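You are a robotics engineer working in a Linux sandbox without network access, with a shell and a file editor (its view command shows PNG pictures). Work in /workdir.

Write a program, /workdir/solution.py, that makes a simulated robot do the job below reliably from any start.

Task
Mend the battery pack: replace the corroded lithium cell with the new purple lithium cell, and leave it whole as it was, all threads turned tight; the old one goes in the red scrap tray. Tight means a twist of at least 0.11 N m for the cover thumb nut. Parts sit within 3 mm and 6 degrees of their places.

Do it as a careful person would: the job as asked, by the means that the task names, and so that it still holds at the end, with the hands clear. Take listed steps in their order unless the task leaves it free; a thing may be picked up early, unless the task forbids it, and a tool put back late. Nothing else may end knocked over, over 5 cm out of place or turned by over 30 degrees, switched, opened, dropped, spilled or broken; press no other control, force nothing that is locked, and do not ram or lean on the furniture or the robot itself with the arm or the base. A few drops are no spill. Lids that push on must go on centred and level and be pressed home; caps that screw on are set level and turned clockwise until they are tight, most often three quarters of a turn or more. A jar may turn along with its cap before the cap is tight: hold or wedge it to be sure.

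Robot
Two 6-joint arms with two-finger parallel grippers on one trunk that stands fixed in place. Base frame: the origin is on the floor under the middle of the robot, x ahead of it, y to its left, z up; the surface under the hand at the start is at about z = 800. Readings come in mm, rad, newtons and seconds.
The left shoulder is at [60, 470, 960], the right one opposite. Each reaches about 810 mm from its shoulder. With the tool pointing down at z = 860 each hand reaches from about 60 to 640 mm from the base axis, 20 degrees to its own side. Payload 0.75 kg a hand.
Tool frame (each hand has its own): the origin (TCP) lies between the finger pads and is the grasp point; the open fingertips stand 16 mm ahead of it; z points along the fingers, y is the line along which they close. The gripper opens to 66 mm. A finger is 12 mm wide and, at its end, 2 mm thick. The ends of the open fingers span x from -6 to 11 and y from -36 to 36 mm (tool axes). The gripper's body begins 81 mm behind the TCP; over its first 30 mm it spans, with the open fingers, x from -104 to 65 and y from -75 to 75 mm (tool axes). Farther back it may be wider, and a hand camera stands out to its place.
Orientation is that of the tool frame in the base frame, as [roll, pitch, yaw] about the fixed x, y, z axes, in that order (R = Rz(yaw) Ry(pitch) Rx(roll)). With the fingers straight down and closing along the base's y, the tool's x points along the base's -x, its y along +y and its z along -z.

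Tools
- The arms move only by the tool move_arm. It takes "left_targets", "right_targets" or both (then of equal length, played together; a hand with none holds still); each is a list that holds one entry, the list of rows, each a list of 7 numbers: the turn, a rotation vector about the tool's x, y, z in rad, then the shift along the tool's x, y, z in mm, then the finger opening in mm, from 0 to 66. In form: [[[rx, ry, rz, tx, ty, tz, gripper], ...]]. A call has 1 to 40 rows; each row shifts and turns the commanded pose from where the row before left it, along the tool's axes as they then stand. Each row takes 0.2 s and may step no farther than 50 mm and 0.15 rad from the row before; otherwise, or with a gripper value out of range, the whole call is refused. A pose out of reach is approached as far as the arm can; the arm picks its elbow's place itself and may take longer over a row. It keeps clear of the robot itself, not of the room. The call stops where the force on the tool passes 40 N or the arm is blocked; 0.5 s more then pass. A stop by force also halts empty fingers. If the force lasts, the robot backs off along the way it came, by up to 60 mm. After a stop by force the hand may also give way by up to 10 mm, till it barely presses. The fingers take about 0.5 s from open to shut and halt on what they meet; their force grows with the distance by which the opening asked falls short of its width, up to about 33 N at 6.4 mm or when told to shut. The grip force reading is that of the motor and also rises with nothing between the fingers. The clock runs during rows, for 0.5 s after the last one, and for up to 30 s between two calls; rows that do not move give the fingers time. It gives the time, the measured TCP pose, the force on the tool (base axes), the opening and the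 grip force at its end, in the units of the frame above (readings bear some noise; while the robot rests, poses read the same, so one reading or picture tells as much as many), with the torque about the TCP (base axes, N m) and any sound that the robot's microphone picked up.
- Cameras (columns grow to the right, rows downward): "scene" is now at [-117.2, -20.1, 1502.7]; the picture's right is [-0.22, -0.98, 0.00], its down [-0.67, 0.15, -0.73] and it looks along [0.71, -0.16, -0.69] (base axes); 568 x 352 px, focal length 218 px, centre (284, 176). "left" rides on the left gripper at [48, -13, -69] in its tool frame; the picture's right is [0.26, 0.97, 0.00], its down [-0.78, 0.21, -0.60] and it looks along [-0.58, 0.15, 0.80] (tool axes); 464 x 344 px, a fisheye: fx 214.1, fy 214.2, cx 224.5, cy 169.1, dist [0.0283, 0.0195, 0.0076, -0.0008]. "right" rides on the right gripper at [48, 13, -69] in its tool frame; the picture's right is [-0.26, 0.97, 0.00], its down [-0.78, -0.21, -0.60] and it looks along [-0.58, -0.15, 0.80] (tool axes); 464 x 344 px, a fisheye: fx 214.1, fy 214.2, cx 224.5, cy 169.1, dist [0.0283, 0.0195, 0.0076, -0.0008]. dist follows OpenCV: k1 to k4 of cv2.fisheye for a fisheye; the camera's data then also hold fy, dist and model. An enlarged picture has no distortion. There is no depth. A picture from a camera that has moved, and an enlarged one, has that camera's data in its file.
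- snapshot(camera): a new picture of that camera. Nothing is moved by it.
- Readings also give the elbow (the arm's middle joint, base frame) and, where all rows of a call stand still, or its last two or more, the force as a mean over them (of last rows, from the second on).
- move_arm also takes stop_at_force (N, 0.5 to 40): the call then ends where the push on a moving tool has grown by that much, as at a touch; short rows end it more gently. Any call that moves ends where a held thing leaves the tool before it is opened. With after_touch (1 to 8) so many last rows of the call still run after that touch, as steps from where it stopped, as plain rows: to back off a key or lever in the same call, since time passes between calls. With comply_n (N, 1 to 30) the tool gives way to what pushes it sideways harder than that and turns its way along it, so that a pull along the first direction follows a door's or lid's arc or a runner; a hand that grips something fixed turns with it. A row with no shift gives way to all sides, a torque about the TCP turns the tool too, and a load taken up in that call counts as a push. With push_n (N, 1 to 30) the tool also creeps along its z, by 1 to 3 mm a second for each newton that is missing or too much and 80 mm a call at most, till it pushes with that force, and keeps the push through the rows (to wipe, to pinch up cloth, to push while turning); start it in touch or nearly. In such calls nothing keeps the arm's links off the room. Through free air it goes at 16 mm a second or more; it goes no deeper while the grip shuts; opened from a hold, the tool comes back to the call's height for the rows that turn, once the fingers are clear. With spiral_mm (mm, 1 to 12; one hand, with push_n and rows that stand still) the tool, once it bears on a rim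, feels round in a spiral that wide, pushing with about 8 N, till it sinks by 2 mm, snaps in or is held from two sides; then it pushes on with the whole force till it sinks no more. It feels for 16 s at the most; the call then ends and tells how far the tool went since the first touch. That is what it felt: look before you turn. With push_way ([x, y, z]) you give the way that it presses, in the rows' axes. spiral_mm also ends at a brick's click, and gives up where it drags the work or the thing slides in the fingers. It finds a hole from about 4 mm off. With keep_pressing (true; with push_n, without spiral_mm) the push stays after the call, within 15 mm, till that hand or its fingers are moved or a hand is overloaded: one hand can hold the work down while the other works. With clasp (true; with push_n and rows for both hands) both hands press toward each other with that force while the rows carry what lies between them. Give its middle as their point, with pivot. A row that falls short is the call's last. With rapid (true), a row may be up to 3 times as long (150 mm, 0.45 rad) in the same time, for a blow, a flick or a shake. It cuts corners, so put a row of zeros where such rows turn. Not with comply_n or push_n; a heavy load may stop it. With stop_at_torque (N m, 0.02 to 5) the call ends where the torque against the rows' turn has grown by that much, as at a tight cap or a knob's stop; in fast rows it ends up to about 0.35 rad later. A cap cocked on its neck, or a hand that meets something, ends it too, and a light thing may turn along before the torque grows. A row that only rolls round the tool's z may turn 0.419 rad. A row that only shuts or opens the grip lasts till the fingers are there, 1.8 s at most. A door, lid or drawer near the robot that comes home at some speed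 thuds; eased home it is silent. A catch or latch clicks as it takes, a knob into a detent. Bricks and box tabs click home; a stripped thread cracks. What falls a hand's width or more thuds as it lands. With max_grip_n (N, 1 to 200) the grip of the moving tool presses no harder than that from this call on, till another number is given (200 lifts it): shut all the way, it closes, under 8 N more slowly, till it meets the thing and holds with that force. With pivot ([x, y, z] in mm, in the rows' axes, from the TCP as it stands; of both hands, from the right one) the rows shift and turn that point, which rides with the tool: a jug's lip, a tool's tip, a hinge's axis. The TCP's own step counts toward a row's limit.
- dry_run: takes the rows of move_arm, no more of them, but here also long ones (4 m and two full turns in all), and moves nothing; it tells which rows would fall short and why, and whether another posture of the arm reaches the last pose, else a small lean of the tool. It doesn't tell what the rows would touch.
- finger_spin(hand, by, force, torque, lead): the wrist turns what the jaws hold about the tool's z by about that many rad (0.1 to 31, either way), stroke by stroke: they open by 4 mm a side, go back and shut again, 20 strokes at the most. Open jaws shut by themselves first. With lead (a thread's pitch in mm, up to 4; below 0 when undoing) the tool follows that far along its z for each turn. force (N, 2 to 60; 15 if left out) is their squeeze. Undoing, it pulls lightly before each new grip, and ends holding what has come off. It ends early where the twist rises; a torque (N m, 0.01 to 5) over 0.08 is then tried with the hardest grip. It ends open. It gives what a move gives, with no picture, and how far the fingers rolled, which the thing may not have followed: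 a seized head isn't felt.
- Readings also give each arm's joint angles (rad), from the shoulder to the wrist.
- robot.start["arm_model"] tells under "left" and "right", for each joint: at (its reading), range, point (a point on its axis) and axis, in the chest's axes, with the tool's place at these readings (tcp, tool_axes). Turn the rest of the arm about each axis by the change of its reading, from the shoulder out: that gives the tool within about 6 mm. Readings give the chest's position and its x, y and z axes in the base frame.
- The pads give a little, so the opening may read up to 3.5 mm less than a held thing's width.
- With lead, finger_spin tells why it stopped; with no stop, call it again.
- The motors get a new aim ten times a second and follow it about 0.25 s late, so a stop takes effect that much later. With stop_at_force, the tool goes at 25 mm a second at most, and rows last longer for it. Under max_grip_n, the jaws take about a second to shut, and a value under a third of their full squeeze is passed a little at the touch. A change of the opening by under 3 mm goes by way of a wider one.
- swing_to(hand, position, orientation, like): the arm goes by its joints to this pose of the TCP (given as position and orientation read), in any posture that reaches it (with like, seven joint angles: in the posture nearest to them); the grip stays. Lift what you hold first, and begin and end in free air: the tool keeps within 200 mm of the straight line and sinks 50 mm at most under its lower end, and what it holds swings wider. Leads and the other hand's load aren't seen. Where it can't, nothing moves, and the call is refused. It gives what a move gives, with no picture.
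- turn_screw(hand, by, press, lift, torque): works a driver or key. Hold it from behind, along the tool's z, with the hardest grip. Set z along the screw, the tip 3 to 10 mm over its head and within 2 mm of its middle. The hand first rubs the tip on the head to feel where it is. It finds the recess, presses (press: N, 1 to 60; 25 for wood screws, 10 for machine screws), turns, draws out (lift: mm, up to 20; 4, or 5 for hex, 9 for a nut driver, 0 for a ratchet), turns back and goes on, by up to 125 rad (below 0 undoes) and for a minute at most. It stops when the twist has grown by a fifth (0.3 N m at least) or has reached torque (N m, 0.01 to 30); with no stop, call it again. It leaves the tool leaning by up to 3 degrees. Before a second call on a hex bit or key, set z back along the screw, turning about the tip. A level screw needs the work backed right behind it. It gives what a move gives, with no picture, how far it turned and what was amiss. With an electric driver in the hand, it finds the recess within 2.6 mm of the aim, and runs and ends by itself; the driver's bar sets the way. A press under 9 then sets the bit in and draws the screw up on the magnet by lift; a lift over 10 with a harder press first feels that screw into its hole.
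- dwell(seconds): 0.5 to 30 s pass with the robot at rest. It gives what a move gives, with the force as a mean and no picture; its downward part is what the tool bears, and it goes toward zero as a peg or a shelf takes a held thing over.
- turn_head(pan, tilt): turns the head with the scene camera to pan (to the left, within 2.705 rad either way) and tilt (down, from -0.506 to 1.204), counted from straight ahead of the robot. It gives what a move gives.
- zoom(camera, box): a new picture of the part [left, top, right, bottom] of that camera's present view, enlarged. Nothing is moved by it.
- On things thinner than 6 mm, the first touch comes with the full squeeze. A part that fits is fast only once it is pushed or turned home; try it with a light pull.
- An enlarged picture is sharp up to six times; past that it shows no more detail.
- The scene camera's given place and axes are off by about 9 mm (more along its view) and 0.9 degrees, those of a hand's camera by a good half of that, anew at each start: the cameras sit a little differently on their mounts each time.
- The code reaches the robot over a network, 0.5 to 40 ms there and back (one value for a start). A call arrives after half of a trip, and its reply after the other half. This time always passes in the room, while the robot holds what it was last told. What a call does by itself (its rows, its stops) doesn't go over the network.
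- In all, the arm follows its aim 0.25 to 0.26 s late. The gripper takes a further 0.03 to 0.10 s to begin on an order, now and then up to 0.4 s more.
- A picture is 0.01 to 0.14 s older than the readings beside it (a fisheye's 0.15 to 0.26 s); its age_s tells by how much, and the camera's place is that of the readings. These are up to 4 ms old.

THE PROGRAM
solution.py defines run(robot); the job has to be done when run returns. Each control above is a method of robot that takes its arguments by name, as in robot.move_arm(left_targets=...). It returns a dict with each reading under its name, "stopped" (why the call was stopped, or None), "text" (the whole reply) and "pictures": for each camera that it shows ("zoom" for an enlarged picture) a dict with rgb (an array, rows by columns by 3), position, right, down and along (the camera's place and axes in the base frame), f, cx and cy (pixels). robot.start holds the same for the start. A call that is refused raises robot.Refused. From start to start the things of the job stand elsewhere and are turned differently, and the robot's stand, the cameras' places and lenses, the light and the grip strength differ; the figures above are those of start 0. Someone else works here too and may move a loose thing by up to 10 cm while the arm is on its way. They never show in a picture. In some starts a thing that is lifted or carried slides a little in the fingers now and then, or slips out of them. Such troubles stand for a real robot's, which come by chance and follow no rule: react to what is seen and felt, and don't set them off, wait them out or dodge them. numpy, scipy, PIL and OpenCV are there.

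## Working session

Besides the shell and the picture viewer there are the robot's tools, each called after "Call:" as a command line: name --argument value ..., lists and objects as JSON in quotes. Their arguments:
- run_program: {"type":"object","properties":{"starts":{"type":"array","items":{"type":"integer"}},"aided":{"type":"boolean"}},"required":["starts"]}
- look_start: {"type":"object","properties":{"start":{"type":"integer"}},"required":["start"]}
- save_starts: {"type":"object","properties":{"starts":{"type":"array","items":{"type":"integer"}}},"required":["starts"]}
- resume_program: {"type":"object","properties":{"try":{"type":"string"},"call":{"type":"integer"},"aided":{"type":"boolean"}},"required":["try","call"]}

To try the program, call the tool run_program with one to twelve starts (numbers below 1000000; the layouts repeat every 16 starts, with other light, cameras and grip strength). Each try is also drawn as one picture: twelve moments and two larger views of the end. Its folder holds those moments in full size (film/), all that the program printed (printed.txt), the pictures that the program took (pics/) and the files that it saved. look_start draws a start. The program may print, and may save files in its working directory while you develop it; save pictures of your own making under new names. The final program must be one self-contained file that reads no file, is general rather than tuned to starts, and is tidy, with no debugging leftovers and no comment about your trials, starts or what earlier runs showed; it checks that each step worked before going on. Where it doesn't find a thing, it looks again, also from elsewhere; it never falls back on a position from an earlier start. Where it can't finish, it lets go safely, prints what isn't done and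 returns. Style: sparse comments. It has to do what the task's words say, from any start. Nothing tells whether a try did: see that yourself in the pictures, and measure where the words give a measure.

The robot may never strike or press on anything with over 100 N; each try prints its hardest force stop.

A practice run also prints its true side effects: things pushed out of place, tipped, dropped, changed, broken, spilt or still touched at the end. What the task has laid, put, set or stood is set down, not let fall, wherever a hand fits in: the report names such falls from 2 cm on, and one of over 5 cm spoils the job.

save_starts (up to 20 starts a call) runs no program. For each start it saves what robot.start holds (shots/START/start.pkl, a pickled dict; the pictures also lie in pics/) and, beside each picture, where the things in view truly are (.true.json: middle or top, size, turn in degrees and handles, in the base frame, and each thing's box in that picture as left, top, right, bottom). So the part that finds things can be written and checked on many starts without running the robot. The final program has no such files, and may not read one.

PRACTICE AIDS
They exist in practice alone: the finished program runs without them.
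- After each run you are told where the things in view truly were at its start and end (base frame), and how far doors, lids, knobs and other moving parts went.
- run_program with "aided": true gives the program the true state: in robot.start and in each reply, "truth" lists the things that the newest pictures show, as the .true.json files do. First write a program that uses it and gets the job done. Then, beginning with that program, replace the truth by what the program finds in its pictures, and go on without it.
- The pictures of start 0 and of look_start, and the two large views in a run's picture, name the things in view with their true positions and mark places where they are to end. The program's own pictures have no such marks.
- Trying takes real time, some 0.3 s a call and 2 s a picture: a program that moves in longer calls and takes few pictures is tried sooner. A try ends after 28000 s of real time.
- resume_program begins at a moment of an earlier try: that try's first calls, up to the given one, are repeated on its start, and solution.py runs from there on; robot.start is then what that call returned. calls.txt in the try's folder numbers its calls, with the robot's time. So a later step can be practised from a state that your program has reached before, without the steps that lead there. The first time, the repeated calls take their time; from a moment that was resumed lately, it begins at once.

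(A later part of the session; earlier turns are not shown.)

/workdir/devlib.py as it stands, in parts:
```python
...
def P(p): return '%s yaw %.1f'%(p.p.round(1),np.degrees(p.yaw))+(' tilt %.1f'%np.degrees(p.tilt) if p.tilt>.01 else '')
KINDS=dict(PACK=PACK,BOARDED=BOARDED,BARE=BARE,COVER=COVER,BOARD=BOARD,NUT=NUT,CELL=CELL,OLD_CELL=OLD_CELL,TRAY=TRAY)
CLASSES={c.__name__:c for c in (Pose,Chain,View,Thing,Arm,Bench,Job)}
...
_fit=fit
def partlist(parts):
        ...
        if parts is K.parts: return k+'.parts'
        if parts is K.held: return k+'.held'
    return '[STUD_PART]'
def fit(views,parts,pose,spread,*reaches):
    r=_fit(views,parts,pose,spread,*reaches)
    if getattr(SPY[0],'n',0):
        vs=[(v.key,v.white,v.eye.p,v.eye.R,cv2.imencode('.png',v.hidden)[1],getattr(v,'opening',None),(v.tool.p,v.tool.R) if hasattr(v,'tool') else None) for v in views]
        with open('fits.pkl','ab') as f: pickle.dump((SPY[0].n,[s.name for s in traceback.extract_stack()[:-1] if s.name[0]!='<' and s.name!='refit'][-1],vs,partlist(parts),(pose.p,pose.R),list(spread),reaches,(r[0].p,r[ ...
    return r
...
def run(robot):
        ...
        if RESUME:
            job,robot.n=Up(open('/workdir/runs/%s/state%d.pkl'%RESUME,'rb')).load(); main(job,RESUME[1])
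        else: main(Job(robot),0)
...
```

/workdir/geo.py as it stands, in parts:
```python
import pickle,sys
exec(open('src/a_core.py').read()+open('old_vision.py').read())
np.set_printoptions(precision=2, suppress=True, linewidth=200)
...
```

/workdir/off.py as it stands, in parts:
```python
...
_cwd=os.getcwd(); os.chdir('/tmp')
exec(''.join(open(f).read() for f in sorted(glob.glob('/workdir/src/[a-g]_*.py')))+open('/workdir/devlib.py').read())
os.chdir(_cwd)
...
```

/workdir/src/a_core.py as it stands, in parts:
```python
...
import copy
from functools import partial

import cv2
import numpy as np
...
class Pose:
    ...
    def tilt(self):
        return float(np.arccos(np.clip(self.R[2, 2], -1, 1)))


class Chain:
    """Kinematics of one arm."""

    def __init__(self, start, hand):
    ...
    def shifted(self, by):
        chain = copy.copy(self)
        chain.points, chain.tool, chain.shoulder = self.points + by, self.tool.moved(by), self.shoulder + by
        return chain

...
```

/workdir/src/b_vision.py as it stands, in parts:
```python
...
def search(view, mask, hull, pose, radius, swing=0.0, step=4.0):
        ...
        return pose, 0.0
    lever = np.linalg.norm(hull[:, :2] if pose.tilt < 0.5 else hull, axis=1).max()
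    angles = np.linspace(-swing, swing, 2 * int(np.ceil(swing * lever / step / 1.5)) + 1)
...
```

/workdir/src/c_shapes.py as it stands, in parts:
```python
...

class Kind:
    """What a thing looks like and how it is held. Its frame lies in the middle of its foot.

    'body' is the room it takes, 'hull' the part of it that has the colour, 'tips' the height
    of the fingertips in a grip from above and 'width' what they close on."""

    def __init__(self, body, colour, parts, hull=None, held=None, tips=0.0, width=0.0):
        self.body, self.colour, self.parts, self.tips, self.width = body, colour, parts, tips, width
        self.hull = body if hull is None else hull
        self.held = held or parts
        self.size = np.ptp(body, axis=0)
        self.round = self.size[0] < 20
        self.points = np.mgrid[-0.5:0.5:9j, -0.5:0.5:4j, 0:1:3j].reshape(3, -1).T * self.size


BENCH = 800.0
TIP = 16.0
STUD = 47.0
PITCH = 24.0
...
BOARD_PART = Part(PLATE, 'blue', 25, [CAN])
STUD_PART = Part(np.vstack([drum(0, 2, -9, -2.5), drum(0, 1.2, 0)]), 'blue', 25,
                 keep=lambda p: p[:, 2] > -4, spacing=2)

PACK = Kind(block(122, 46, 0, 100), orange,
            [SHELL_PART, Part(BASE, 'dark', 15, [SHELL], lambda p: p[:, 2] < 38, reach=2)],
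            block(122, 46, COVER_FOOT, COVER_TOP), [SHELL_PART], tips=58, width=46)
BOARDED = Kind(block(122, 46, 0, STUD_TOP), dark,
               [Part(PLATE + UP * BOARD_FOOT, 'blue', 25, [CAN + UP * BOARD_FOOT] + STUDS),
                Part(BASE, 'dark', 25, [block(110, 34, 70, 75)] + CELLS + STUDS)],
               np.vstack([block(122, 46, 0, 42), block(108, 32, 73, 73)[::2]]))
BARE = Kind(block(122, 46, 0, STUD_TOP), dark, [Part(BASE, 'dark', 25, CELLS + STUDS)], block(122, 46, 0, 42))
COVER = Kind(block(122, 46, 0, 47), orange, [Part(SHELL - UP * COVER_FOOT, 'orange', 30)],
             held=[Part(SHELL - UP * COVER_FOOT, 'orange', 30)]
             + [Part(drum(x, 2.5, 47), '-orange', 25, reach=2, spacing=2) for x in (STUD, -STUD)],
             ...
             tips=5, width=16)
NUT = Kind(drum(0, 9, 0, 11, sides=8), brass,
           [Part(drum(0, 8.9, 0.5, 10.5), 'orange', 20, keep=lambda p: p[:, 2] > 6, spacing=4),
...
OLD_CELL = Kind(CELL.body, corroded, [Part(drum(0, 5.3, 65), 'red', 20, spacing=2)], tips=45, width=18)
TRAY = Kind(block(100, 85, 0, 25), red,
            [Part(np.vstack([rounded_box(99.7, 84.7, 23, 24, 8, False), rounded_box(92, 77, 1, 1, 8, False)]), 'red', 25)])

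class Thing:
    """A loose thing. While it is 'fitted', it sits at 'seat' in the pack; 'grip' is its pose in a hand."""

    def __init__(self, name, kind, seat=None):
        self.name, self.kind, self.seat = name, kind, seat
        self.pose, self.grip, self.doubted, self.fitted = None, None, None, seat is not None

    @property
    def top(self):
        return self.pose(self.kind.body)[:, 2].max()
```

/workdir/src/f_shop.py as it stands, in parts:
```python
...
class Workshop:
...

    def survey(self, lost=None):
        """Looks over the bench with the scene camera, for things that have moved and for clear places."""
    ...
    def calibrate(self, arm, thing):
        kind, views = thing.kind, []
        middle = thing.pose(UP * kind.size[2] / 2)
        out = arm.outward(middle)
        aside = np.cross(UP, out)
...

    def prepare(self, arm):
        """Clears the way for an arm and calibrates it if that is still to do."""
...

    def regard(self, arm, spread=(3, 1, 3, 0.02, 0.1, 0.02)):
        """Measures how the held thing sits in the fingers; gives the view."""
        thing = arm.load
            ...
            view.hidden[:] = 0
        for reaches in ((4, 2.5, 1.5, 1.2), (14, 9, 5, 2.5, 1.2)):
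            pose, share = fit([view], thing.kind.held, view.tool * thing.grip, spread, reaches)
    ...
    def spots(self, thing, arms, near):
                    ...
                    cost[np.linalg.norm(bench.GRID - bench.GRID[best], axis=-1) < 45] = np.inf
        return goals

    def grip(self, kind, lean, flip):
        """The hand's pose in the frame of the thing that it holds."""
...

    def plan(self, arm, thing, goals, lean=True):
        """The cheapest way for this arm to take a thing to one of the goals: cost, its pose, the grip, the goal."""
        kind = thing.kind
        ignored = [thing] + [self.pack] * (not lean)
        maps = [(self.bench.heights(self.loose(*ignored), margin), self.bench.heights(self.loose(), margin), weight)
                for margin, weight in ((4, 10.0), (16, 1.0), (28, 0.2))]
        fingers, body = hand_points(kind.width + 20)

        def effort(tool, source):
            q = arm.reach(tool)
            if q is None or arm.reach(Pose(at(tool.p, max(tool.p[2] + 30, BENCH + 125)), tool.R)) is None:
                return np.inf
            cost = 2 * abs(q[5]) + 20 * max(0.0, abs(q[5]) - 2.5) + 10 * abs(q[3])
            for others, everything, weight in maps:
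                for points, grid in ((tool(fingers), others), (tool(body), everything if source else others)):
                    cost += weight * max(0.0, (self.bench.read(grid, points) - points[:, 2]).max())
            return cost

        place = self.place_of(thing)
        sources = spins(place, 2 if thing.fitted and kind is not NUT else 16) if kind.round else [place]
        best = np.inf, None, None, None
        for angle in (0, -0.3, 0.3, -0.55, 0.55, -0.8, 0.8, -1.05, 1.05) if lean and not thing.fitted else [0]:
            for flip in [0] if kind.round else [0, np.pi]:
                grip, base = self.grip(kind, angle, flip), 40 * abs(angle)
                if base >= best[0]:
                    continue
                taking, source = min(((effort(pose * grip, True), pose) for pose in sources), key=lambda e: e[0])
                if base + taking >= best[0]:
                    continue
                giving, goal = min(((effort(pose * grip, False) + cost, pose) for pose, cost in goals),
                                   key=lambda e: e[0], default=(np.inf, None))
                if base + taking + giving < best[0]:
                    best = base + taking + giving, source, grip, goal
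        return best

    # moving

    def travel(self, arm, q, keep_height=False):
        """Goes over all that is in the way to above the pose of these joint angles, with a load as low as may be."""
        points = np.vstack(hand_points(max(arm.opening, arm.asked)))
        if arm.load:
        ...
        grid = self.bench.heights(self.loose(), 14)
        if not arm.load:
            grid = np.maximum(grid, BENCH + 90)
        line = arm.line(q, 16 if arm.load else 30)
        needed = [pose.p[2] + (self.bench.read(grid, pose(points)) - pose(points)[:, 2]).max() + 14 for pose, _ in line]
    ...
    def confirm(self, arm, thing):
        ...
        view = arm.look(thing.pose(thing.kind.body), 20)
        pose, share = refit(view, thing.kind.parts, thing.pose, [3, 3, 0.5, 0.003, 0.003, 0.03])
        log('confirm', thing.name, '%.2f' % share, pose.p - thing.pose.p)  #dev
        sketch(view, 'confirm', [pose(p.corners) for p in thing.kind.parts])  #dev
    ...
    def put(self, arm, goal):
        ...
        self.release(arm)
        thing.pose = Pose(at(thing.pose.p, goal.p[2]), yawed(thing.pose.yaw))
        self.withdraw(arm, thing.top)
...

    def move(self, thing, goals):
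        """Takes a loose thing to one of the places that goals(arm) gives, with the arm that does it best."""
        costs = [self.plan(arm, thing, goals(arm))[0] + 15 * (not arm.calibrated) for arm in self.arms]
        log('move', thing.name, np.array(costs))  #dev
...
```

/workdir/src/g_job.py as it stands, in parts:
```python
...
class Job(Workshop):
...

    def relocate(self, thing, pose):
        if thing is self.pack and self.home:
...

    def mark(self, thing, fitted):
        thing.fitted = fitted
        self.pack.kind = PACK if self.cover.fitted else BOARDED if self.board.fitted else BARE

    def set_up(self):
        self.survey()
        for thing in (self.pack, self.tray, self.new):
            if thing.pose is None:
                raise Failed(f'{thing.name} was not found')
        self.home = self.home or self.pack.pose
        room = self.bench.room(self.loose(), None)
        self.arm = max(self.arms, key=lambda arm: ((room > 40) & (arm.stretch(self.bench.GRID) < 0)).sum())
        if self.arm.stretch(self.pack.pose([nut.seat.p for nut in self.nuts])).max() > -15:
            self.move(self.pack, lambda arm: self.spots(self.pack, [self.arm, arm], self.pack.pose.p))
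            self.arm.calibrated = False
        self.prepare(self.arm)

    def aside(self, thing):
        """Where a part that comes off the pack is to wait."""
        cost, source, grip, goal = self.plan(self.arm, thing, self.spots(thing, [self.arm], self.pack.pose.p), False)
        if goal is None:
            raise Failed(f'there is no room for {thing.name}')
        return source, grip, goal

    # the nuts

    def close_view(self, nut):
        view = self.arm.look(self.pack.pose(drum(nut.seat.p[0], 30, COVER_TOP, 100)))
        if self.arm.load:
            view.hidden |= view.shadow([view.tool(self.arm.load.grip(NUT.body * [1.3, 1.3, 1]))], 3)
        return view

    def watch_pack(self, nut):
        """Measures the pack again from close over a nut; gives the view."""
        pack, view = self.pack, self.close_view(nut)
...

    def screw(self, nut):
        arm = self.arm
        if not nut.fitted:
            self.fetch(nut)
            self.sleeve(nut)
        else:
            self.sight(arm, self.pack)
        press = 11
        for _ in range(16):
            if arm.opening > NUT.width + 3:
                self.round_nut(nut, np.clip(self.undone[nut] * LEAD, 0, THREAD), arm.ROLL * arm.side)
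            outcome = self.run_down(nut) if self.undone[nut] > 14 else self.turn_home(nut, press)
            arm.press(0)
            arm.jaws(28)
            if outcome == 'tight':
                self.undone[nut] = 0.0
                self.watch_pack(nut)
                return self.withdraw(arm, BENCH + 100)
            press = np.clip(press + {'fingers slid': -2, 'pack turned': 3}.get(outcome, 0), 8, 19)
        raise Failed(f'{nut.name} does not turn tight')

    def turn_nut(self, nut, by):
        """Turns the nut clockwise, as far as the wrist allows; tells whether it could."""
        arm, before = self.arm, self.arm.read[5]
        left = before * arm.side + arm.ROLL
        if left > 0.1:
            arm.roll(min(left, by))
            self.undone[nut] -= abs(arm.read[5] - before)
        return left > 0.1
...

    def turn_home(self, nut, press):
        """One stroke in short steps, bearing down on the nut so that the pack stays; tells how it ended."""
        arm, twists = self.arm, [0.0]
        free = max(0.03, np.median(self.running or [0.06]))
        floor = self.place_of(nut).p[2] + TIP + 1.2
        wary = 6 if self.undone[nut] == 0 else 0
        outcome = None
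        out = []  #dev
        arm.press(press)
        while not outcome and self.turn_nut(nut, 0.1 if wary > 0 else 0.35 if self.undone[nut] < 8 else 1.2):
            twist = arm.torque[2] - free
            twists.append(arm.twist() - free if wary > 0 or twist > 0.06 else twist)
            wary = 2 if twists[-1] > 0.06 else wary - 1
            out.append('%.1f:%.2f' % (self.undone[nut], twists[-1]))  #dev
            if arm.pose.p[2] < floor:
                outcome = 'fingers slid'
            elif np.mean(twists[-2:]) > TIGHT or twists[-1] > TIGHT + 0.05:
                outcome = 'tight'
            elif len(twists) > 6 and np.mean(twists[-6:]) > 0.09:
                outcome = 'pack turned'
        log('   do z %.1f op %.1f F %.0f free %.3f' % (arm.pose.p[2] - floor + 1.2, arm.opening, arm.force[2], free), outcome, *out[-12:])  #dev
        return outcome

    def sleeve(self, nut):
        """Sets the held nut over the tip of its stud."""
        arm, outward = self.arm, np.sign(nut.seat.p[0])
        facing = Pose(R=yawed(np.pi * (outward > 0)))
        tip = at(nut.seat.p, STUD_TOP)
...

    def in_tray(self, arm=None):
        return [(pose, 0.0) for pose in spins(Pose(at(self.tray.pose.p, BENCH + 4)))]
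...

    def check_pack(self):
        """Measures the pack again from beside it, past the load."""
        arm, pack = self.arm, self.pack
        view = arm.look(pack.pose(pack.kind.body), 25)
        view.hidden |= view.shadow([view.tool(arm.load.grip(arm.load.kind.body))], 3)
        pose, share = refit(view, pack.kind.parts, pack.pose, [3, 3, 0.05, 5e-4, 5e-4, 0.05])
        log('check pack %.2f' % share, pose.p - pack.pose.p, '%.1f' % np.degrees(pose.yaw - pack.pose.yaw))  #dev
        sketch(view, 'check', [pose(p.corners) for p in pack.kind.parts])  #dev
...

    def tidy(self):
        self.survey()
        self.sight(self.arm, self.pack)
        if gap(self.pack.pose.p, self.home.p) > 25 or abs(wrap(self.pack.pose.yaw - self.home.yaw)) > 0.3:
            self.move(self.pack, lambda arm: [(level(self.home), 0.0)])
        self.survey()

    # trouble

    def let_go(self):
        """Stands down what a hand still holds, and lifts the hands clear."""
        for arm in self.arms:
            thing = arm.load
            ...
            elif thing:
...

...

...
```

```bash
cd /workdir && cp -r src old/src_031 && cat > /tmp/e6.py <<'EOF'
import sys; sys.path.insert(0,'/workdir')
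from ed import *
# ---- shapes
between('c_shapes.py','class Kind:','BENCH = 800.0','''class Kind:
    """What a thing looks like and how it is held. Its frame lies in the middle of its foot.

    'body' is the room it takes and 'hull' the part of it that has the colour. 'parts' are the outlines
    that show as it stands on the bench; others may show while it is held, lying or perched on the pack.
    'tips' is the height of the fingertips in a grip from above and 'width' what they close on."""

    def __init__(self, body, colour, parts, hull=None, held=None, lying=None, perched=None, tips=0.0, width=0.0):
        self.body, self.colour, self.parts, self.tips, self.width = body, colour, parts, tips, width
        self.hull = body if hull is None else hull
        self.held, self.lying, self.perched = held or parts, lying, perched or parts
        self.size = np.ptp(body, axis=0)
        self.round = lying is not None
        self.points = np.mgrid[-0.5:0.5:9j, -0.5:0.5:4j, 0:1:3j].reshape(3, -1).T * self.size
        self.toppled = Pose([-self.size[2] / 2, 0, self.size[0] / 2], rot([0, np.pi / 2, 0]))


''')
sub('c_shapes.py',"drum(0, 1.2, 0)]), 'blue', 25,","drum(0, 1.2, 0)]), '-orange', 25,")
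between('c_shapes.py','PACK = Kind(','COVER = Kind(','''PACK = Kind(block(122, 46, 0, 100), orange,
            [SHELL_PART, Part(BASE, 'dark', 15, [SHELL], lambda p: p[:, 2] < 38, reach=2)],
            block(122, 46, COVER_FOOT, COVER_TOP), [SHELL_PART], tips=58, width=46)
COVERED = Kind(PACK.body, orange, PACK.parts, PACK.hull, PACK.held, tips=24, width=46)
BOARDED = Kind(block(122, 46, 0, STUD_TOP), dark,
               [Part(PLATE + UP * BOARD_FOOT, 'blue', 25, [CAN + UP * BOARD_FOOT] + STUDS),
                Part(BASE, 'dark', 25, [block(110, 34, 70, 75)] + CELLS + STUDS)],
               np.vstack([block(122, 46, 0, 42), block(108, 32, 73, 73)[::2]]), tips=24, width=46)
BARE = Kind(BOARDED.body, dark, [Part(BASE, 'dark', 25, CELLS + STUDS)], block(122, 46, 0, 42), tips=24, width=46)
''')
between('c_shapes.py','NUT = Kind(','TRAY = Kind(','''BORE_PART = Part(drum(0, 2.23, 11), '-brass', 8, reach=2, spacing=2)
NUT = Kind(drum(0, 9, 0, 11, sides=8), brass,
           [Part(drum(0, 8.9, 0.5, 10.5), 'orange', 20, keep=lambda p: p[:, 2] > 6, spacing=4),
            Part(drum(0, 2.23, 11), '-orange', 20, reach=2, spacing=2)],
           held=[Part(drum(0, 8.9, 10.5), 'brass', 8, keep=lambda p: p[:, 0] > -2), BORE_PART],
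           lying=[Part(drum(0, 8.9, 0.5, 10.5), 'orange', 20, spacing=4)],
           perched=[Part(drum(0, 8.9, 10.5), 'brass', 8), BORE_PART], tips=2, width=17)
WRAP = drum(0, 9, 0.3, 64)
WRAP_PART = Part(WRAP, 'purple', 6, spacing=4)
TERMINAL_PART = Part(drum(0, 5.55, 64.3), '-purple', 10, reach=3, spacing=3)
CELL = Kind(drum(0, 9, 0, 65, sides=8), purple, [WRAP_PART, TERMINAL_PART],
            held=[Part(WRAP, 'purple', 6, keep=lambda p: abs(p[:, 2] - 47) > 15, spacing=4), TERMINAL_PART],
            lying=[WRAP_PART], perched=[TERMINAL_PART], tips=45, width=18)
OLD_CELL = Kind(CELL.body, corroded, [Part(drum(0, 5.3, 65), 'red', 20, spacing=2)],
                lying=[Part(WRAP, 'dark', 20, spacing=4)], tips=45, width=18)
''')
between('c_shapes.py','class Thing:','    @property\n    def top','''class Thing:
    """A loose thing. While it is 'fitted', it sits at 'seat' in the pack; 'grip' is its pose in a hand."""

    def __init__(self, name, kind, seat=None):
        self.name, self.kind, self.seat = name, kind, seat
        self.pose = self.grip = self.doubted = None
        self.fitted, self.fallen = seat is not None, False

    @property
    def middle(self):
        return self.pose(UP * self.kind.size[2] / 2)

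''')
sub('a_core.py','''        return float(np.arccos(np.clip(self.R[2, 2], -1, 1)))
''','''        return float(np.arccos(np.clip(self.R[2, 2], -1, 1)))

    @property
    def lying(self):
        return self.tilt > 1.0
''')
sub('b_vision.py','hull[:, :2] if pose.tilt < 0.5 else hull','hull if pose.lying else hull[:, :2]')
# ---- workshop
between('f_shop.py','    def survey(self','    def relocate(','''    def survey(self):
        """Looks over the bench with the scene camera, for things that have moved and for clear places."""
        for arm in self.arms:
            self.park(arm)
        view = self.overview()
        bench = Bench(view, [])
        for thing in self.things:
            if thing.fitted or thing.fallen or thing.pose and self.shows(view, thing, 14):
                continue
            if thing.pose is None or bench.clear[bench.footprint(thing)].mean() > 0.5:
                for pose in self.seek([view], thing, thing.pose, 0.4)[:1]:
                    self.relocate(thing, pose)
        self.bench = Bench(view, self.loose())
        log('survey', *['%s %s' % (t.name, P(t.pose)) for t in self.loose()])  #dev
        sketch(view, 'survey', [t.pose(t.kind.hull) for t in self.loose()])  #dev
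        return view

    def shows(self, view, thing, radius):
        """Where the view shows the thing near its known place, or None."""
        kind = thing.kind
        swing = 0.0 if kind.round and not thing.pose.lying else 0.25
        pose, score = search(view, kind.colour(view), kind.hull, thing.pose, radius, swing, 3.0)
        log('   shows', thing.name, round(score, 2), pose.p - thing.pose.p)  #dev
        return pose if score > 0.3 else None

    def perched(self, thing, pose):
        """Whether a part at this pose rests on the pack."""
        if not thing.seat:
            return False
        x, y, z = self.pack.pose.inv()(pose(UP * thing.kind.size[2] / 2))
        return abs(x) < 70 and abs(y) < 32 and z > 30

    def match_up(self, views, thing, pose):
        """The best fit of a thing's outlines near this pose, and the share of them that match."""
        kind, perched = thing.kind, self.perched(thing, pose)
        parts = kind.lying if pose.lying else kind.perched if perched else kind.parts
        rise, tilt = (6, 0.003 if kind.round else 0.1) if perched else (2, 0.003)
        spread = np.array([[5, 5, rise], [tilt, tilt, 0.1]]) @ pose.R ** 2
        return fit(views, parts, pose, spread.ravel(), about=UP * kind.size[2] / 2 * pose.lying)

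    def seek(self, views, thing, last, least, anyhow=False):
        """Where the views may show a thing, the likeliest first; 'anyhow' includes lying and on the pack."""
        kind, found = thing.kind, []
        start, radius = (level(last), 240) if last else (Pose([400, 0, BENCH]), 340)
        others = [t.pose(t.kind.body) for t in self.loose(thing) if t is not self.pack and t.kind is not TRAY]
        pack = [self.pack.pose(self.pack.kind.body)] if self.pack in self.loose(thing) else []
        starts = [(start, radius, others + pack)]
        if anyhow and thing.seat:
            alike = [self.place_of(t)(kind.body) for t in self.things if t.kind is kind and t.fitted]
            alike += [self.pack.pose(cell) for cell in CELLS if kind is CELL and gap(cell.mean(0), thing.seat.p) > 9]
            top = COVER_FOOT if kind.size[2] > 60 else thing.seat.p[2] + 10 * (kind is not NUT)
            starts.append((Pose(self.pack.pose(UP * top), start.R), 72, others + alike))
        if anyhow and kind.round:
            starts += [(pose * kind.toppled, radius, hidden) for pose, radius, hidden in starts]
        for view in map(copy.copy, views):
            fingers = view.hidden
            for pose, radius, hidden in starts:
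                view.hidden = fingers | view.shadow(hidden)
                swing = 0.0 if kind.round and not pose.lying else np.pi / 2
                pose, score = search(view, kind.colour(view) & (view.hidden == 0), kind.hull, pose, radius, swing)
                if score > least and self.perched(thing, pose) == (pose.p[2] > BENCH + 30):
                    pose, share = self.match_up([view], thing, pose)
                    found.append((score + share / 2, pose))
                    log('   seek', thing.name, '%.2f %.2f' % (score, share), P(pose))  #dev
        return [pose for _, pose in sorted(found, key=lambda f: -f[0])]

''')
between('f_shop.py','    def prepare(self, arm):','    def regard(','''    def make_way(self, arm):
        for other in self.arms:
            if other is not arm:
                self.park(other)

    def nearest(self, place):
        return min(self.arms, key=lambda arm: max(0.0, arm.stretch(place)) + 40 * (not arm.calibrated))

    def prepare(self, arm):
        """Clears the way for an arm and calibrates it if that is still to do."""
        self.make_way(arm)
        if not arm.calibrated:
            arm.swing(arm.order(arm.q))
            marks = [t for t in self.loose() if t.kind in (PACK, COVERED, TRAY, COVER) and not t.fallen]
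            self.calibrate(arm, min(marks, key=lambda t: max(0.0, arm.stretch(t.pose.p)) + 30 * (t.kind is TRAY)))

    def both_sides(self, arm, middle, yaw=None, points=None):
        """Two views of a place with the hand's camera, from opposite sides and across 'yaw'."""
        self.make_way(arm)
        stance = arm.facing(middle, max(100.0, BENCH + 140 - middle[2]))
        across = 0.0 if yaw is None else wrap(stance.yaw - yaw, np.pi) * arm.side
        rolls = np.clip(wrap(np.array([1, -1]) * np.pi / 2 - across), -2.8, 2.8)
        arm.asked = 66.0
        self.travel(arm, arm.joints(stance, arm.read[5]), True)
        views = []
        for roll in sorted(rolls, key=lambda roll: abs(roll - arm.read[5])):
            arm.roll_to(roll)
            views.append(arm.look(points, 20))
        return views

    def scout(self, thing, last):
        """Looks for a thing from one place after another, and yields where it may be."""
        places = [np.array([400, y, BENCH]) for y in (50, -150, 250, 430)]
        if last:
            places = [at(last.p, BENCH), None] + sorted(places, key=lambda place: gap(place, last.p))[:2]
        for place in places:
            if place is None:
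                views = [self.survey()]
            elif min(arm.stretch(place) for arm in self.arms) < 60:
                views = self.both_sides(self.nearest(place), place + UP * 100)
            else:
                continue
            tried = []
            for pose in self.seek(views, thing, last, 0.25, bool(last)):
                if len(tried) < 3 and all(gap(pose.p, p.p) > 8 or pose.lying != p.lying for p in tried):
                    tried.append(pose)
                    yield pose

    def sight(self, arm, thing):
        """Measures a thing's pose with the hand's camera, looking for it if need be; gives the views."""
        kind, last = thing.kind, thing.pose
        seat = [self.pack.pose * thing.seat] if thing.fallen and thing.seat else []
        for guess in chain([pose for pose in seat if gap(pose.p, last.p) < 30], [last], self.scout(thing, last)):
            self.relocate(thing, guess)
            views = self.both_sides(arm, thing.middle, None if kind.round else guess.yaw, guess(kind.body))
            poses = [guess] + [self.shows(view, thing, 24) for view in views]
            fits = [self.match_up(views, thing, pose) for pose in poses if pose]
            pose, share = max(fits, key=lambda f: f[1])
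            if share < 0.8 and not kind.round:
                fits += [self.match_up(views, thing, pose * Pose([x, 0, 0])) for x in (-24, -12, 12, 24)]
                pose, share = max(fits, key=lambda f: f[1])
            log('sight', arm.hand, thing.name, P(pose), 'share', np.array([f[1] for f in fits]), 'moved', pose.p - thing.pose.p)  #dev
            for v in views: sketch(v, 'sight', [pose(p.corners) for p in kind.parts])  #dev
            self.relocate(thing, pose if share > 0.62 else last)
            if share > 0.62:
                return views
        raise Failed(f'{thing.name} was not found')

''')
sub('a_core.py','from functools import partial\n','from functools import partial\nfrom itertools import chain\n')
sub('a_core.py','''        chain = copy.copy(self)
        chain.points, chain.tool, chain.shoulder = self.points + by, self.tool.moved(by), self.shoulder + by
        return chain''','''        other = copy.copy(self)
        other.points, other.tool, other.shoulder = self.points + by, self.tool.moved(by), self.shoulder + by
        return other''')
between('f_shop.py','        for reaches in ((4, 2.5','        return view\n\n    # planning','''        fits, held = [], view.tool * thing.grip
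        for slid in (0, 0.12, 0.24):
            for way in (-UP, view.tool.R[:, 2]):
                if not fits or slid and max(share for _, share in fits) < 0.85:
                    fits.append(fit([view], thing.kind.held, held.moved(way * slid * thing.kind.size[2]), spread,
                                    (9, 5, 2.5, 1.2) if slid else (4, 2.5, 1.5, 1.2)))
        pose, share = max(fits, key=lambda f: f[1])
        grip = view.tool.inv() * pose  #dev
        log('regard', thing.name, 'share %.2f' % share, (thing.grip.inv() * grip).p, np.degrees(rotvec((thing.grip.inv() * grip).R)), 'grip', grip.p)  #dev
        sketch(view, 'regard', [pose(p.corners) for p in thing.kind.held])  #dev
        if share > 0.5:
            thing.grip = view.tool.inv() * pose
''')
sub('f_shop.py','''            thing.grip = view.tool.inv() * pose
        return view
''','''            thing.grip = view.tool.inv() * pose
''')
sub('f_shop.py','sits in the fingers; gives the view."""','sits in the fingers."""')
sub('f_shop.py','''        return goals

    def grip(''','''        if thing.pose and thing.pose.lying and not thing.fitted:
            rocked = [Pose(UP * 5, rot([0, angle, 0])) for angle in (0.6, -0.6)] if kind is NUT else [Pose()]
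            return ([(pose * way, cost) for pose, cost in goals for way in rocked]
                    + [(pose * kind.toppled, cost + 150) for pose, cost in goals])
        return goals

    def grip(''')
between('f_shop.py','    def plan(self','    # moving','''    def plan(self, arm, thing, goals, lean=True):
        """The cheapest way for this arm to take a thing to one of the goals: cost, its pose, the grip, the goal."""
        kind, place = thing.kind, self.place_of(thing)
        perched = not thing.fitted and self.perched(thing, place)
        ignored = [thing] + [self.pack] * (perched or not lean)
        maps = [(self.bench.heights(self.loose(*ignored), margin), self.bench.heights(self.loose(), margin), weight)
                for margin, weight in ((4, 10.0), (16, 1.0), (28, 0.2))]
        fingers, body = hand_points(kind.width + 20)

        def effort(tool, source):
            q = arm.reach(tool)
            if q is None or arm.reach(Pose(at(tool.p, max(tool.p[2] + 30, BENCH + 125)), tool.R)) is None:
                return np.inf
            cost = 2 * abs(q[5]) + 20 * max(0.0, abs(q[5]) - 2.5) + 10 * abs(q[3]) + 20 * (np.pi - tool.tilt)
            for others, everything, weight in maps:
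                for points, grid in ((tool(fingers), others), (tool(body), everything if source else others)):
                    below = self.bench.read(grid, points) - points[:, 2]
                    cost += weight * max(0.0, below.max())
            return cost

        if not kind.round:
            sources = [place]
        elif perched and not place.lying:
            stud = min(self.pack.pose([[STUD, 0, 0], [-STUD, 0, 0]]), key=lambda p: gap(p, place.p)) - place.p
            sources = spins(Pose(place.p, yawed(np.arctan2(stud[1], stud[0]))), 2)
        else:
            sources = spins(place, 2 if place.lying or thing.fitted and kind is not NUT else 16)
        leans = [1.57, 1.3, 1.05, 0.85] if place.lying else [0, 0.3, 0.55, 0.8, 1.05] if lean and not perched else [0]
        best = np.inf, None, None, None
        for angle in sorted({sign * angle for angle in leans for sign in (-1, 1)}, key=abs):
            for flip in [0] if kind.round else [0, np.pi]:
                grip = self.grip(kind, angle, flip)
                taking, source = min(((effort(pose * grip, True), pose) for pose in sources), key=lambda e: e[0])
                if taking + 20 * abs(angle) * (not place.lying) >= best[0]:
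                    continue
                giving, goal = min(((effort(pose * grip, False) + cost, pose) for pose, cost in goals),
                                   key=lambda e: e[0], default=(np.inf, None))
                if taking + giving < best[0]:
                    best = taking + giving, source, grip, goal
        return best

''')
sub('f_shop.py','''                    below = self.bench.read(grid, points) - points[:, 2]
                    cost += weight * max(0.0, below.max())
''','''                    cost += weight * max(0.0, (self.bench.read(grid, points) - points[:, 2]).max())
''')
sub('f_shop.py','''        if not arm.load:
            grid = np.maximum(grid, BENCH + 90)
''','''        grid = grid + (grid > BENCH) * arm.load.kind.size[2] / 12 if arm.load else np.maximum(grid, BENCH + 90)
''')
sub('f_shop.py','''        pose, share = refit(view, thing.kind.parts, thing.pose, [3, 3, 0.5, 0.003, 0.003, 0.03])
''','''        pose, share = refit(view, self.outlines(thing, thing.pose), thing.pose, [3, 3, 1, 0.003, 0.003, 0.03])
''')
sub('f_shop.py','''    def match_up(self, views, thing, pose):
        """The best fit of a thing's outlines near this pose, and the share of them that match."""
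        kind, perched = thing.kind, self.perched(thing, pose)
        parts = kind.lying if pose.lying else kind.perched if perched else kind.parts
        rise, tilt = (6, 0.003 if kind.round else 0.1) if perched else (2, 0.003)
''','''    def outlines(self, thing, pose):
        return thing.kind.lying if pose.lying else thing.kind.perched if self.perched(thing, pose) else thing.kind.parts

    def match_up(self, views, thing, pose):
        """The best fit of a thing's outlines near this pose, and the share of them that match."""
        kind, parts = thing.kind, self.outlines(thing, pose)
        rise, tilt = (6, 0.003 if kind.round else 0.1) if self.perched(thing, pose) else (2, 0.003)
''')
sub('f_shop.py','thing.pose = Pose(at(thing.pose.p, goal.p[2]), yawed(thing.pose.yaw))','thing.pose = Pose(at(thing.pose.p, goal.p[2]), goal.R if goal.lying else yawed(thing.pose.yaw))')
sub('f_shop.py','''        middle = thing.pose(UP * kind.size[2] / 2)
        out = arm.outward(middle)''','''        middle = thing.middle
        out = arm.outward(middle)''')
sub('f_shop.py','''    def move(self, thing, goals):
        """Takes a loose thing to one of the places that goals(arm) gives, with the arm that does it best."""
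''','''    def measure(self, arm, thing):
        return self.sight(arm, thing)

    def move(self, thing, goals):
        """Takes a loose thing to one of the places that goals(arm) gives, with the arm that does it best."""
''')
sub('f_shop.py','''    def measure(self, arm, thing):
        return self.sight(arm, thing)

''','')
# ---- job
between('g_job.py','    def mark(self','    def aside(','''    def mark(self, thing, fitted):
        thing.fitted = fitted
        closed = PACK if any(nut.fitted and self.undone[nut] < 8 for nut in self.nuts) else COVERED
        self.pack.kind = closed if self.cover.fitted else BOARDED if self.board.fitted else BARE

    def set_up(self):
        self.survey()
        for thing in (self.pack, self.tray, self.new):
            thing.pose = thing.pose or next(self.scout(thing, None), None)
            if thing.pose is None:
                raise Failed(f'{thing.name} was not found')
        self.home = self.home or self.pack.pose
        room = self.bench.room(self.loose(), None)
        self.arm = max(self.arms, key=lambda arm: ((room > 40) & (arm.stretch(self.bench.GRID) < 0)).sum())
        if self.bring_near(-15):
            self.arm.calibrated = False
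        self.prepare(self.arm)

    def bring_near(self, limit):
        """Carries the pack into the reach of the working arm; tells whether that was needed."""
        far = self.arm.stretch(self.pack.pose([nut.seat.p for nut in self.nuts])).max() > limit
        if far:
            self.move(self.pack, lambda arm: self.spots(self.pack, [self.arm, arm], self.pack.pose.p))
        return far

    def find_pack(self):
        """Looks over the bench and measures the pack, which has to be within reach; gives the views of it."""
        self.survey()
        if self.bring_near(10):
            self.survey()
        views = self.sight(self.arm, self.pack)
        return self.find_pack() if self.bring_near(10) else views

''')
sub('g_job.py','''        self.survey()
        self.sight(arm, self.pack)
        goal = self.aside(nut)[2]''','''        self.find_pack()
        goal = self.aside(nut)[2]''')
between('g_job.py','    def screw(self, nut):','    def turn_nut(','''    def screw(self, nut):
        arm = self.arm
        if not nut.fitted:
            self.fetch(nut)
            self.sleeve(nut)
        else:
            self.find_pack()
        press = 11
        for _ in range(16):
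            if arm.opening > NUT.width + 3:
                self.round_nut(nut, np.clip(self.undone[nut] * LEAD, 0, THREAD), arm.ROLL * arm.side)
            tight = self.run_down(nut) if self.undone[nut] > 14 else self.turn_home(nut, press)
            if arm.pose.p[2] < self.lowest_grip(nut):
                press = max(press - 1.5, 8)
            arm.press(0)
            arm.jaws(28)
            if tight:
                self.undone[nut] = 0.0
                self.mark(nut, True)
                self.watch_pack(nut)
                return self.withdraw(arm, self.pack.top)
        raise Failed(f'{nut.name} does not turn tight')

    def lowest_grip(self, nut):
        """Below this height of the hand, its fingertips would rub on the cover."""
        return self.place_of(nut).p[2] + TIP + 1.2

''')
between('g_job.py','    def turn_home(','    def sleeve(','''    def turn_home(self, nut, press):
        """One stroke in short steps; tells whether the nut is tight.

        The hand bears down on the nut, and harder if the torque stalls, so that the pack does not turn along."""
        arm, twists = self.arm, [0.0]
        free = max(0.03, np.median(self.running or [0.06]))
        wary = 6 if self.undone[nut] == 0 else 0
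        out = []  #dev
        arm.press(press)
        while press < 24 and self.turn_nut(nut, 0.1 if wary > 0 else 0.35 if self.undone[nut] < 8 else 1.2):
            twist = arm.torque[2] - free
            twists.append(arm.twist() - free if wary > 0 or twist > 0.06 else twist)
            wary = 2 if twists[-1] > 0.06 else wary - 1
            out.append('%.1f:%.2f' % (self.undone[nut], twists[-1]))  #dev
            if arm.pose.p[2] < self.lowest_grip(nut):
                log('   do z %.1f op %.1f F %.0f free %.3f' % (arm.pose.p[2] - self.lowest_grip(nut) + 1.2, arm.opening, arm.force[2], free), 'slid p%d' % press, *out[-12:])  #dev
                break
            if np.mean(twists[-2:]) > TIGHT or twists[-1] > TIGHT + 0.05:
                log('   do z %.1f op %.1f F %.0f free %.3f' % (arm.pose.p[2] - self.lowest_grip(nut) + 1.2, arm.opening, arm.force[2], free), 'tight p%d' % press, *out[-12:])  #dev
                return True
            if min(twists[-3:]) > 0.06:
                press += 2
                arm.press(press)
        else: log('   do z %.1f op %.1f F %.0f free %.3f' % (arm.pose.p[2] - self.lowest_grip(nut) + 1.2, arm.opening, arm.force[2], free), 'None p%d' % press, *out[-12:])  #dev
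        return False

''')
sub('g_job.py','''            self.survey()
            self.sight(self.arm, self.pack)
            source, grip, goal = self.aside(thing)''','''            self.find_pack()
            source, grip, goal = self.aside(thing)''')
between('g_job.py','    def in_tray(self','    def check_pack(','''    def tray_places(self, arm=None):
        floor = spins(Pose(at(self.tray.pose.p, BENCH + 4)))
        if self.place_of(self.old).lying:
            floor = [pose * OLD_CELL.toppled for pose in spins(Pose(floor[0].p, self.tray.pose.R), 2)]
        return [(pose, 0.0) for pose in floor]

    def scrapped(self):
        old = self.old
        return not old.fitted and (np.abs(self.tray.pose.inv()(old.middle)) < [42, 35, 45]).all()

    def scrap(self):
        old = self.old
        if old.fitted:
            old.seat = self.new.seat = self.find_corroded(self.find_pack())
            cost, source, grip, goal = self.plan(self.arm, old, self.tray_places(), False)
            if cost > 100:
                nearest = min(self.arms, key=lambda arm: arm.stretch(self.tray.pose.p))
                spots = self.spots(old, [self.arm, nearest], self.tray.pose.p)
                cost, source, grip, goal = self.plan(self.arm, old, spots, False)
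            if goal is None:
                raise Failed(f'there is no room for {old.name}')
            self.lift_out(old, source, grip)
            self.put(self.arm, goal)
        self.survey()
        arm = self.nearest(self.tray.pose.p) if self.scrapped() else self.move(old, self.tray_places)
        self.prepare(arm)
        self.sight(arm, self.tray)
        self.sight(arm, old)
        if not self.scrapped():
            raise Failed(f'{old.name} is not in the tray')

    def fetch(self, thing):
        """Takes a part from the bench into the working hand, having measured the pack."""
        arm = self.arm
        if arm.stretch(thing.pose.p) > 0:
            self.survey()
            self.move(thing, lambda carrier: self.spots(thing, [arm, carrier], thing.pose.p))
        self.find_pack()
        self.sight(arm, thing)
        if not self.stands(thing):
            thing.fallen = True
            raise Failed(f'{thing.name} has fallen over')
        seats = spins(self.pack.pose * thing.seat, 16 if thing.kind is NUT else 2 if thing.kind.round else 1)
        cost, source, grip, goal = self.plan(arm, thing, [(seat, 0.0) for seat in seats], False)
        if cost > 200:
            self.move(thing, lambda carrier: self.spots(thing, [arm, carrier], thing.pose.p))
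            raise Failed(f'{thing.name} was not where the hand could take it')
        self.grasp(arm, thing, source, grip)
        if thing.kind is NUT:
            self.regard(arm, [2, 0.7, 0.1, 0.003, 0.003, 0.003])
        arm.lift(12, 4)
        return self.pack.pose.inv() * goal

''')
sub('g_job.py','''        arm, pack = self.arm, self.pack
        seat = self.fetch(thing)
''','''        arm, pack = self.arm, self.pack
        if thing.fitted:
            return
        seat = self.fetch(thing)
''')
between('g_job.py','    def tidy(self):','def run(robot):','''    def tidy(self):
        self.survey()
        if not self.scrapped():
            self.scrap()
        arm = self.nearest(self.pack.pose.p)
        self.prepare(arm)
        self.sight(arm, self.pack)
        if gap(self.pack.pose.p, self.home.p) > 25 or abs(wrap(self.pack.pose.yaw - self.home.yaw)) > 0.3:
            self.sight(self.move(self.pack, lambda arm: [(level(self.home), 0.0)]), self.pack)
            if gap(self.pack.pose.p, self.home.p) > 35:
                raise Failed('the pack is not back in its place')
        self.survey()

    # trouble

    def stands(self, thing):
        return not (thing.pose.lying or self.perched(thing, thing.pose))

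    def pick_up(self, thing):
        """Finds a thing that has fallen and, unless it has come to rest where it belongs, stands it on the bench."""
        self.survey()
        arm = self.nearest(thing.pose.p)
        self.prepare(arm)
        if thing.seat and gap(thing.pose.p, self.pack.pose.p) < 80:
            self.sight(arm, thing)
            pose = self.pack.pose.inv() * thing.pose
            log('recover', thing.name, 'in pack', P(pose))  #dev
            if gap(pose.p, thing.seat.p) < 3.5 and pose.p[2] - thing.seat.p[2] < (10 if thing.kind is NUT else 3.5):
                self.mark(thing, True)
        else:
            self.sight(arm, thing)
        for _ in range(3):
            if thing.fitted or self.stands(thing) or thing is self.old and (self.scrapped() or not self.perched(thing, thing.pose)):
                thing.fallen = False
                return
            self.sight(self.move(thing, lambda carrier: self.spots(thing, [self.arm, carrier], thing.pose.p)), thing)
        raise Failed(f'{thing.name} could not be stood up')

    def let_go(self):
        """Stands down what a hand still holds, and lifts the hands clear."""
        for arm in self.arms:
            thing = arm.load
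            if thing and arm.opening > thing.kind.width - 5:
                held = arm.pose * thing.grip
                goals = self.spots(thing, [arm], held.p) or [(level(thing.pose or held), 0.0)]
                self.put(arm, min(goals, key=lambda g: g[1] + 10 * np.linalg.norm(rotvec(g[0].R @ held.R.T)))[0])
            elif thing:
                thing.pose, thing.fallen = level(arm.pose * thing.grip), True
                arm.load = thing.grip = None
            if arm.pose.p[2] < BENCH + 130:
                arm.press(0)
                arm.jaws(min(66.0, max(arm.opening + 12, 30.0)))
                arm.lift(BENCH + 130 - arm.pose.p[2], 10)

    def attempt(self, name, action):
        """Runs an action; tells whether it worked."""
        try:
            action()
        except (Failed, self.robot.Refused) as trouble:
            print(f'{name}: {trouble}')
            log('TROUBLE', name, trouble)  #dev
            return False
        return True

    def recover(self):
        self.let_go()
        for thing in self.things:
            if thing.fallen:
                self.pick_up(thing)

    def do(self, first=0):
        steps = self.steps()
        for k, (name, action) in list(enumerate(steps))[first:]:
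            checkpoint(self, k)  #dev
            log('==', name)  #dev
            if not any((not tries or self.attempt(name, self.recover)) and self.attempt(name, action)
                       for tries in range(6)):
                if any(self.attempt('letting go', self.let_go) for _ in range(3)):
                    self.attempt('parking', self.survey)
                print('not done:', ', '.join(name for name, _ in steps[k:]))
                return
        print('done')


''')
sub('/workdir/devlib.py','KINDS=dict(PACK=PACK,','KINDS=dict(PACK=PACK,COVERED=COVERED,')
sub('/workdir/devlib.py',"        if parts is K.held: return k+'.held'\n","        if parts is K.held: return k+'.held'\n        if parts is K.lying: return k+'.lying'\n        if parts is K.perched: return k+'.perched'\n")
sub('/workdir/devlib.py',"def fit(views,parts,pose,spread,*reaches):\n    r=_fit(views,parts,pose,spread,*reaches)","def fit(views,parts,pose,spread,*reaches,**kw):\n    r=_fit(views,parts,pose,spread,*reaches,**kw)")
sub('/workdir/devlib.py',"s.name!='refit']","s.name not in ('refit','match_up')]")
EOF
python3 /tmp/e6.py && sh build.sh && python3 -m pyflakes solution.py 2>&1 | head; python3 mm.py /tmp/m.jpg 2 500 $(ls runs/031_start38/k*survey.jpg | sed -n '6p;9p')
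```

```text
python3.13: No module named pyflakes
```

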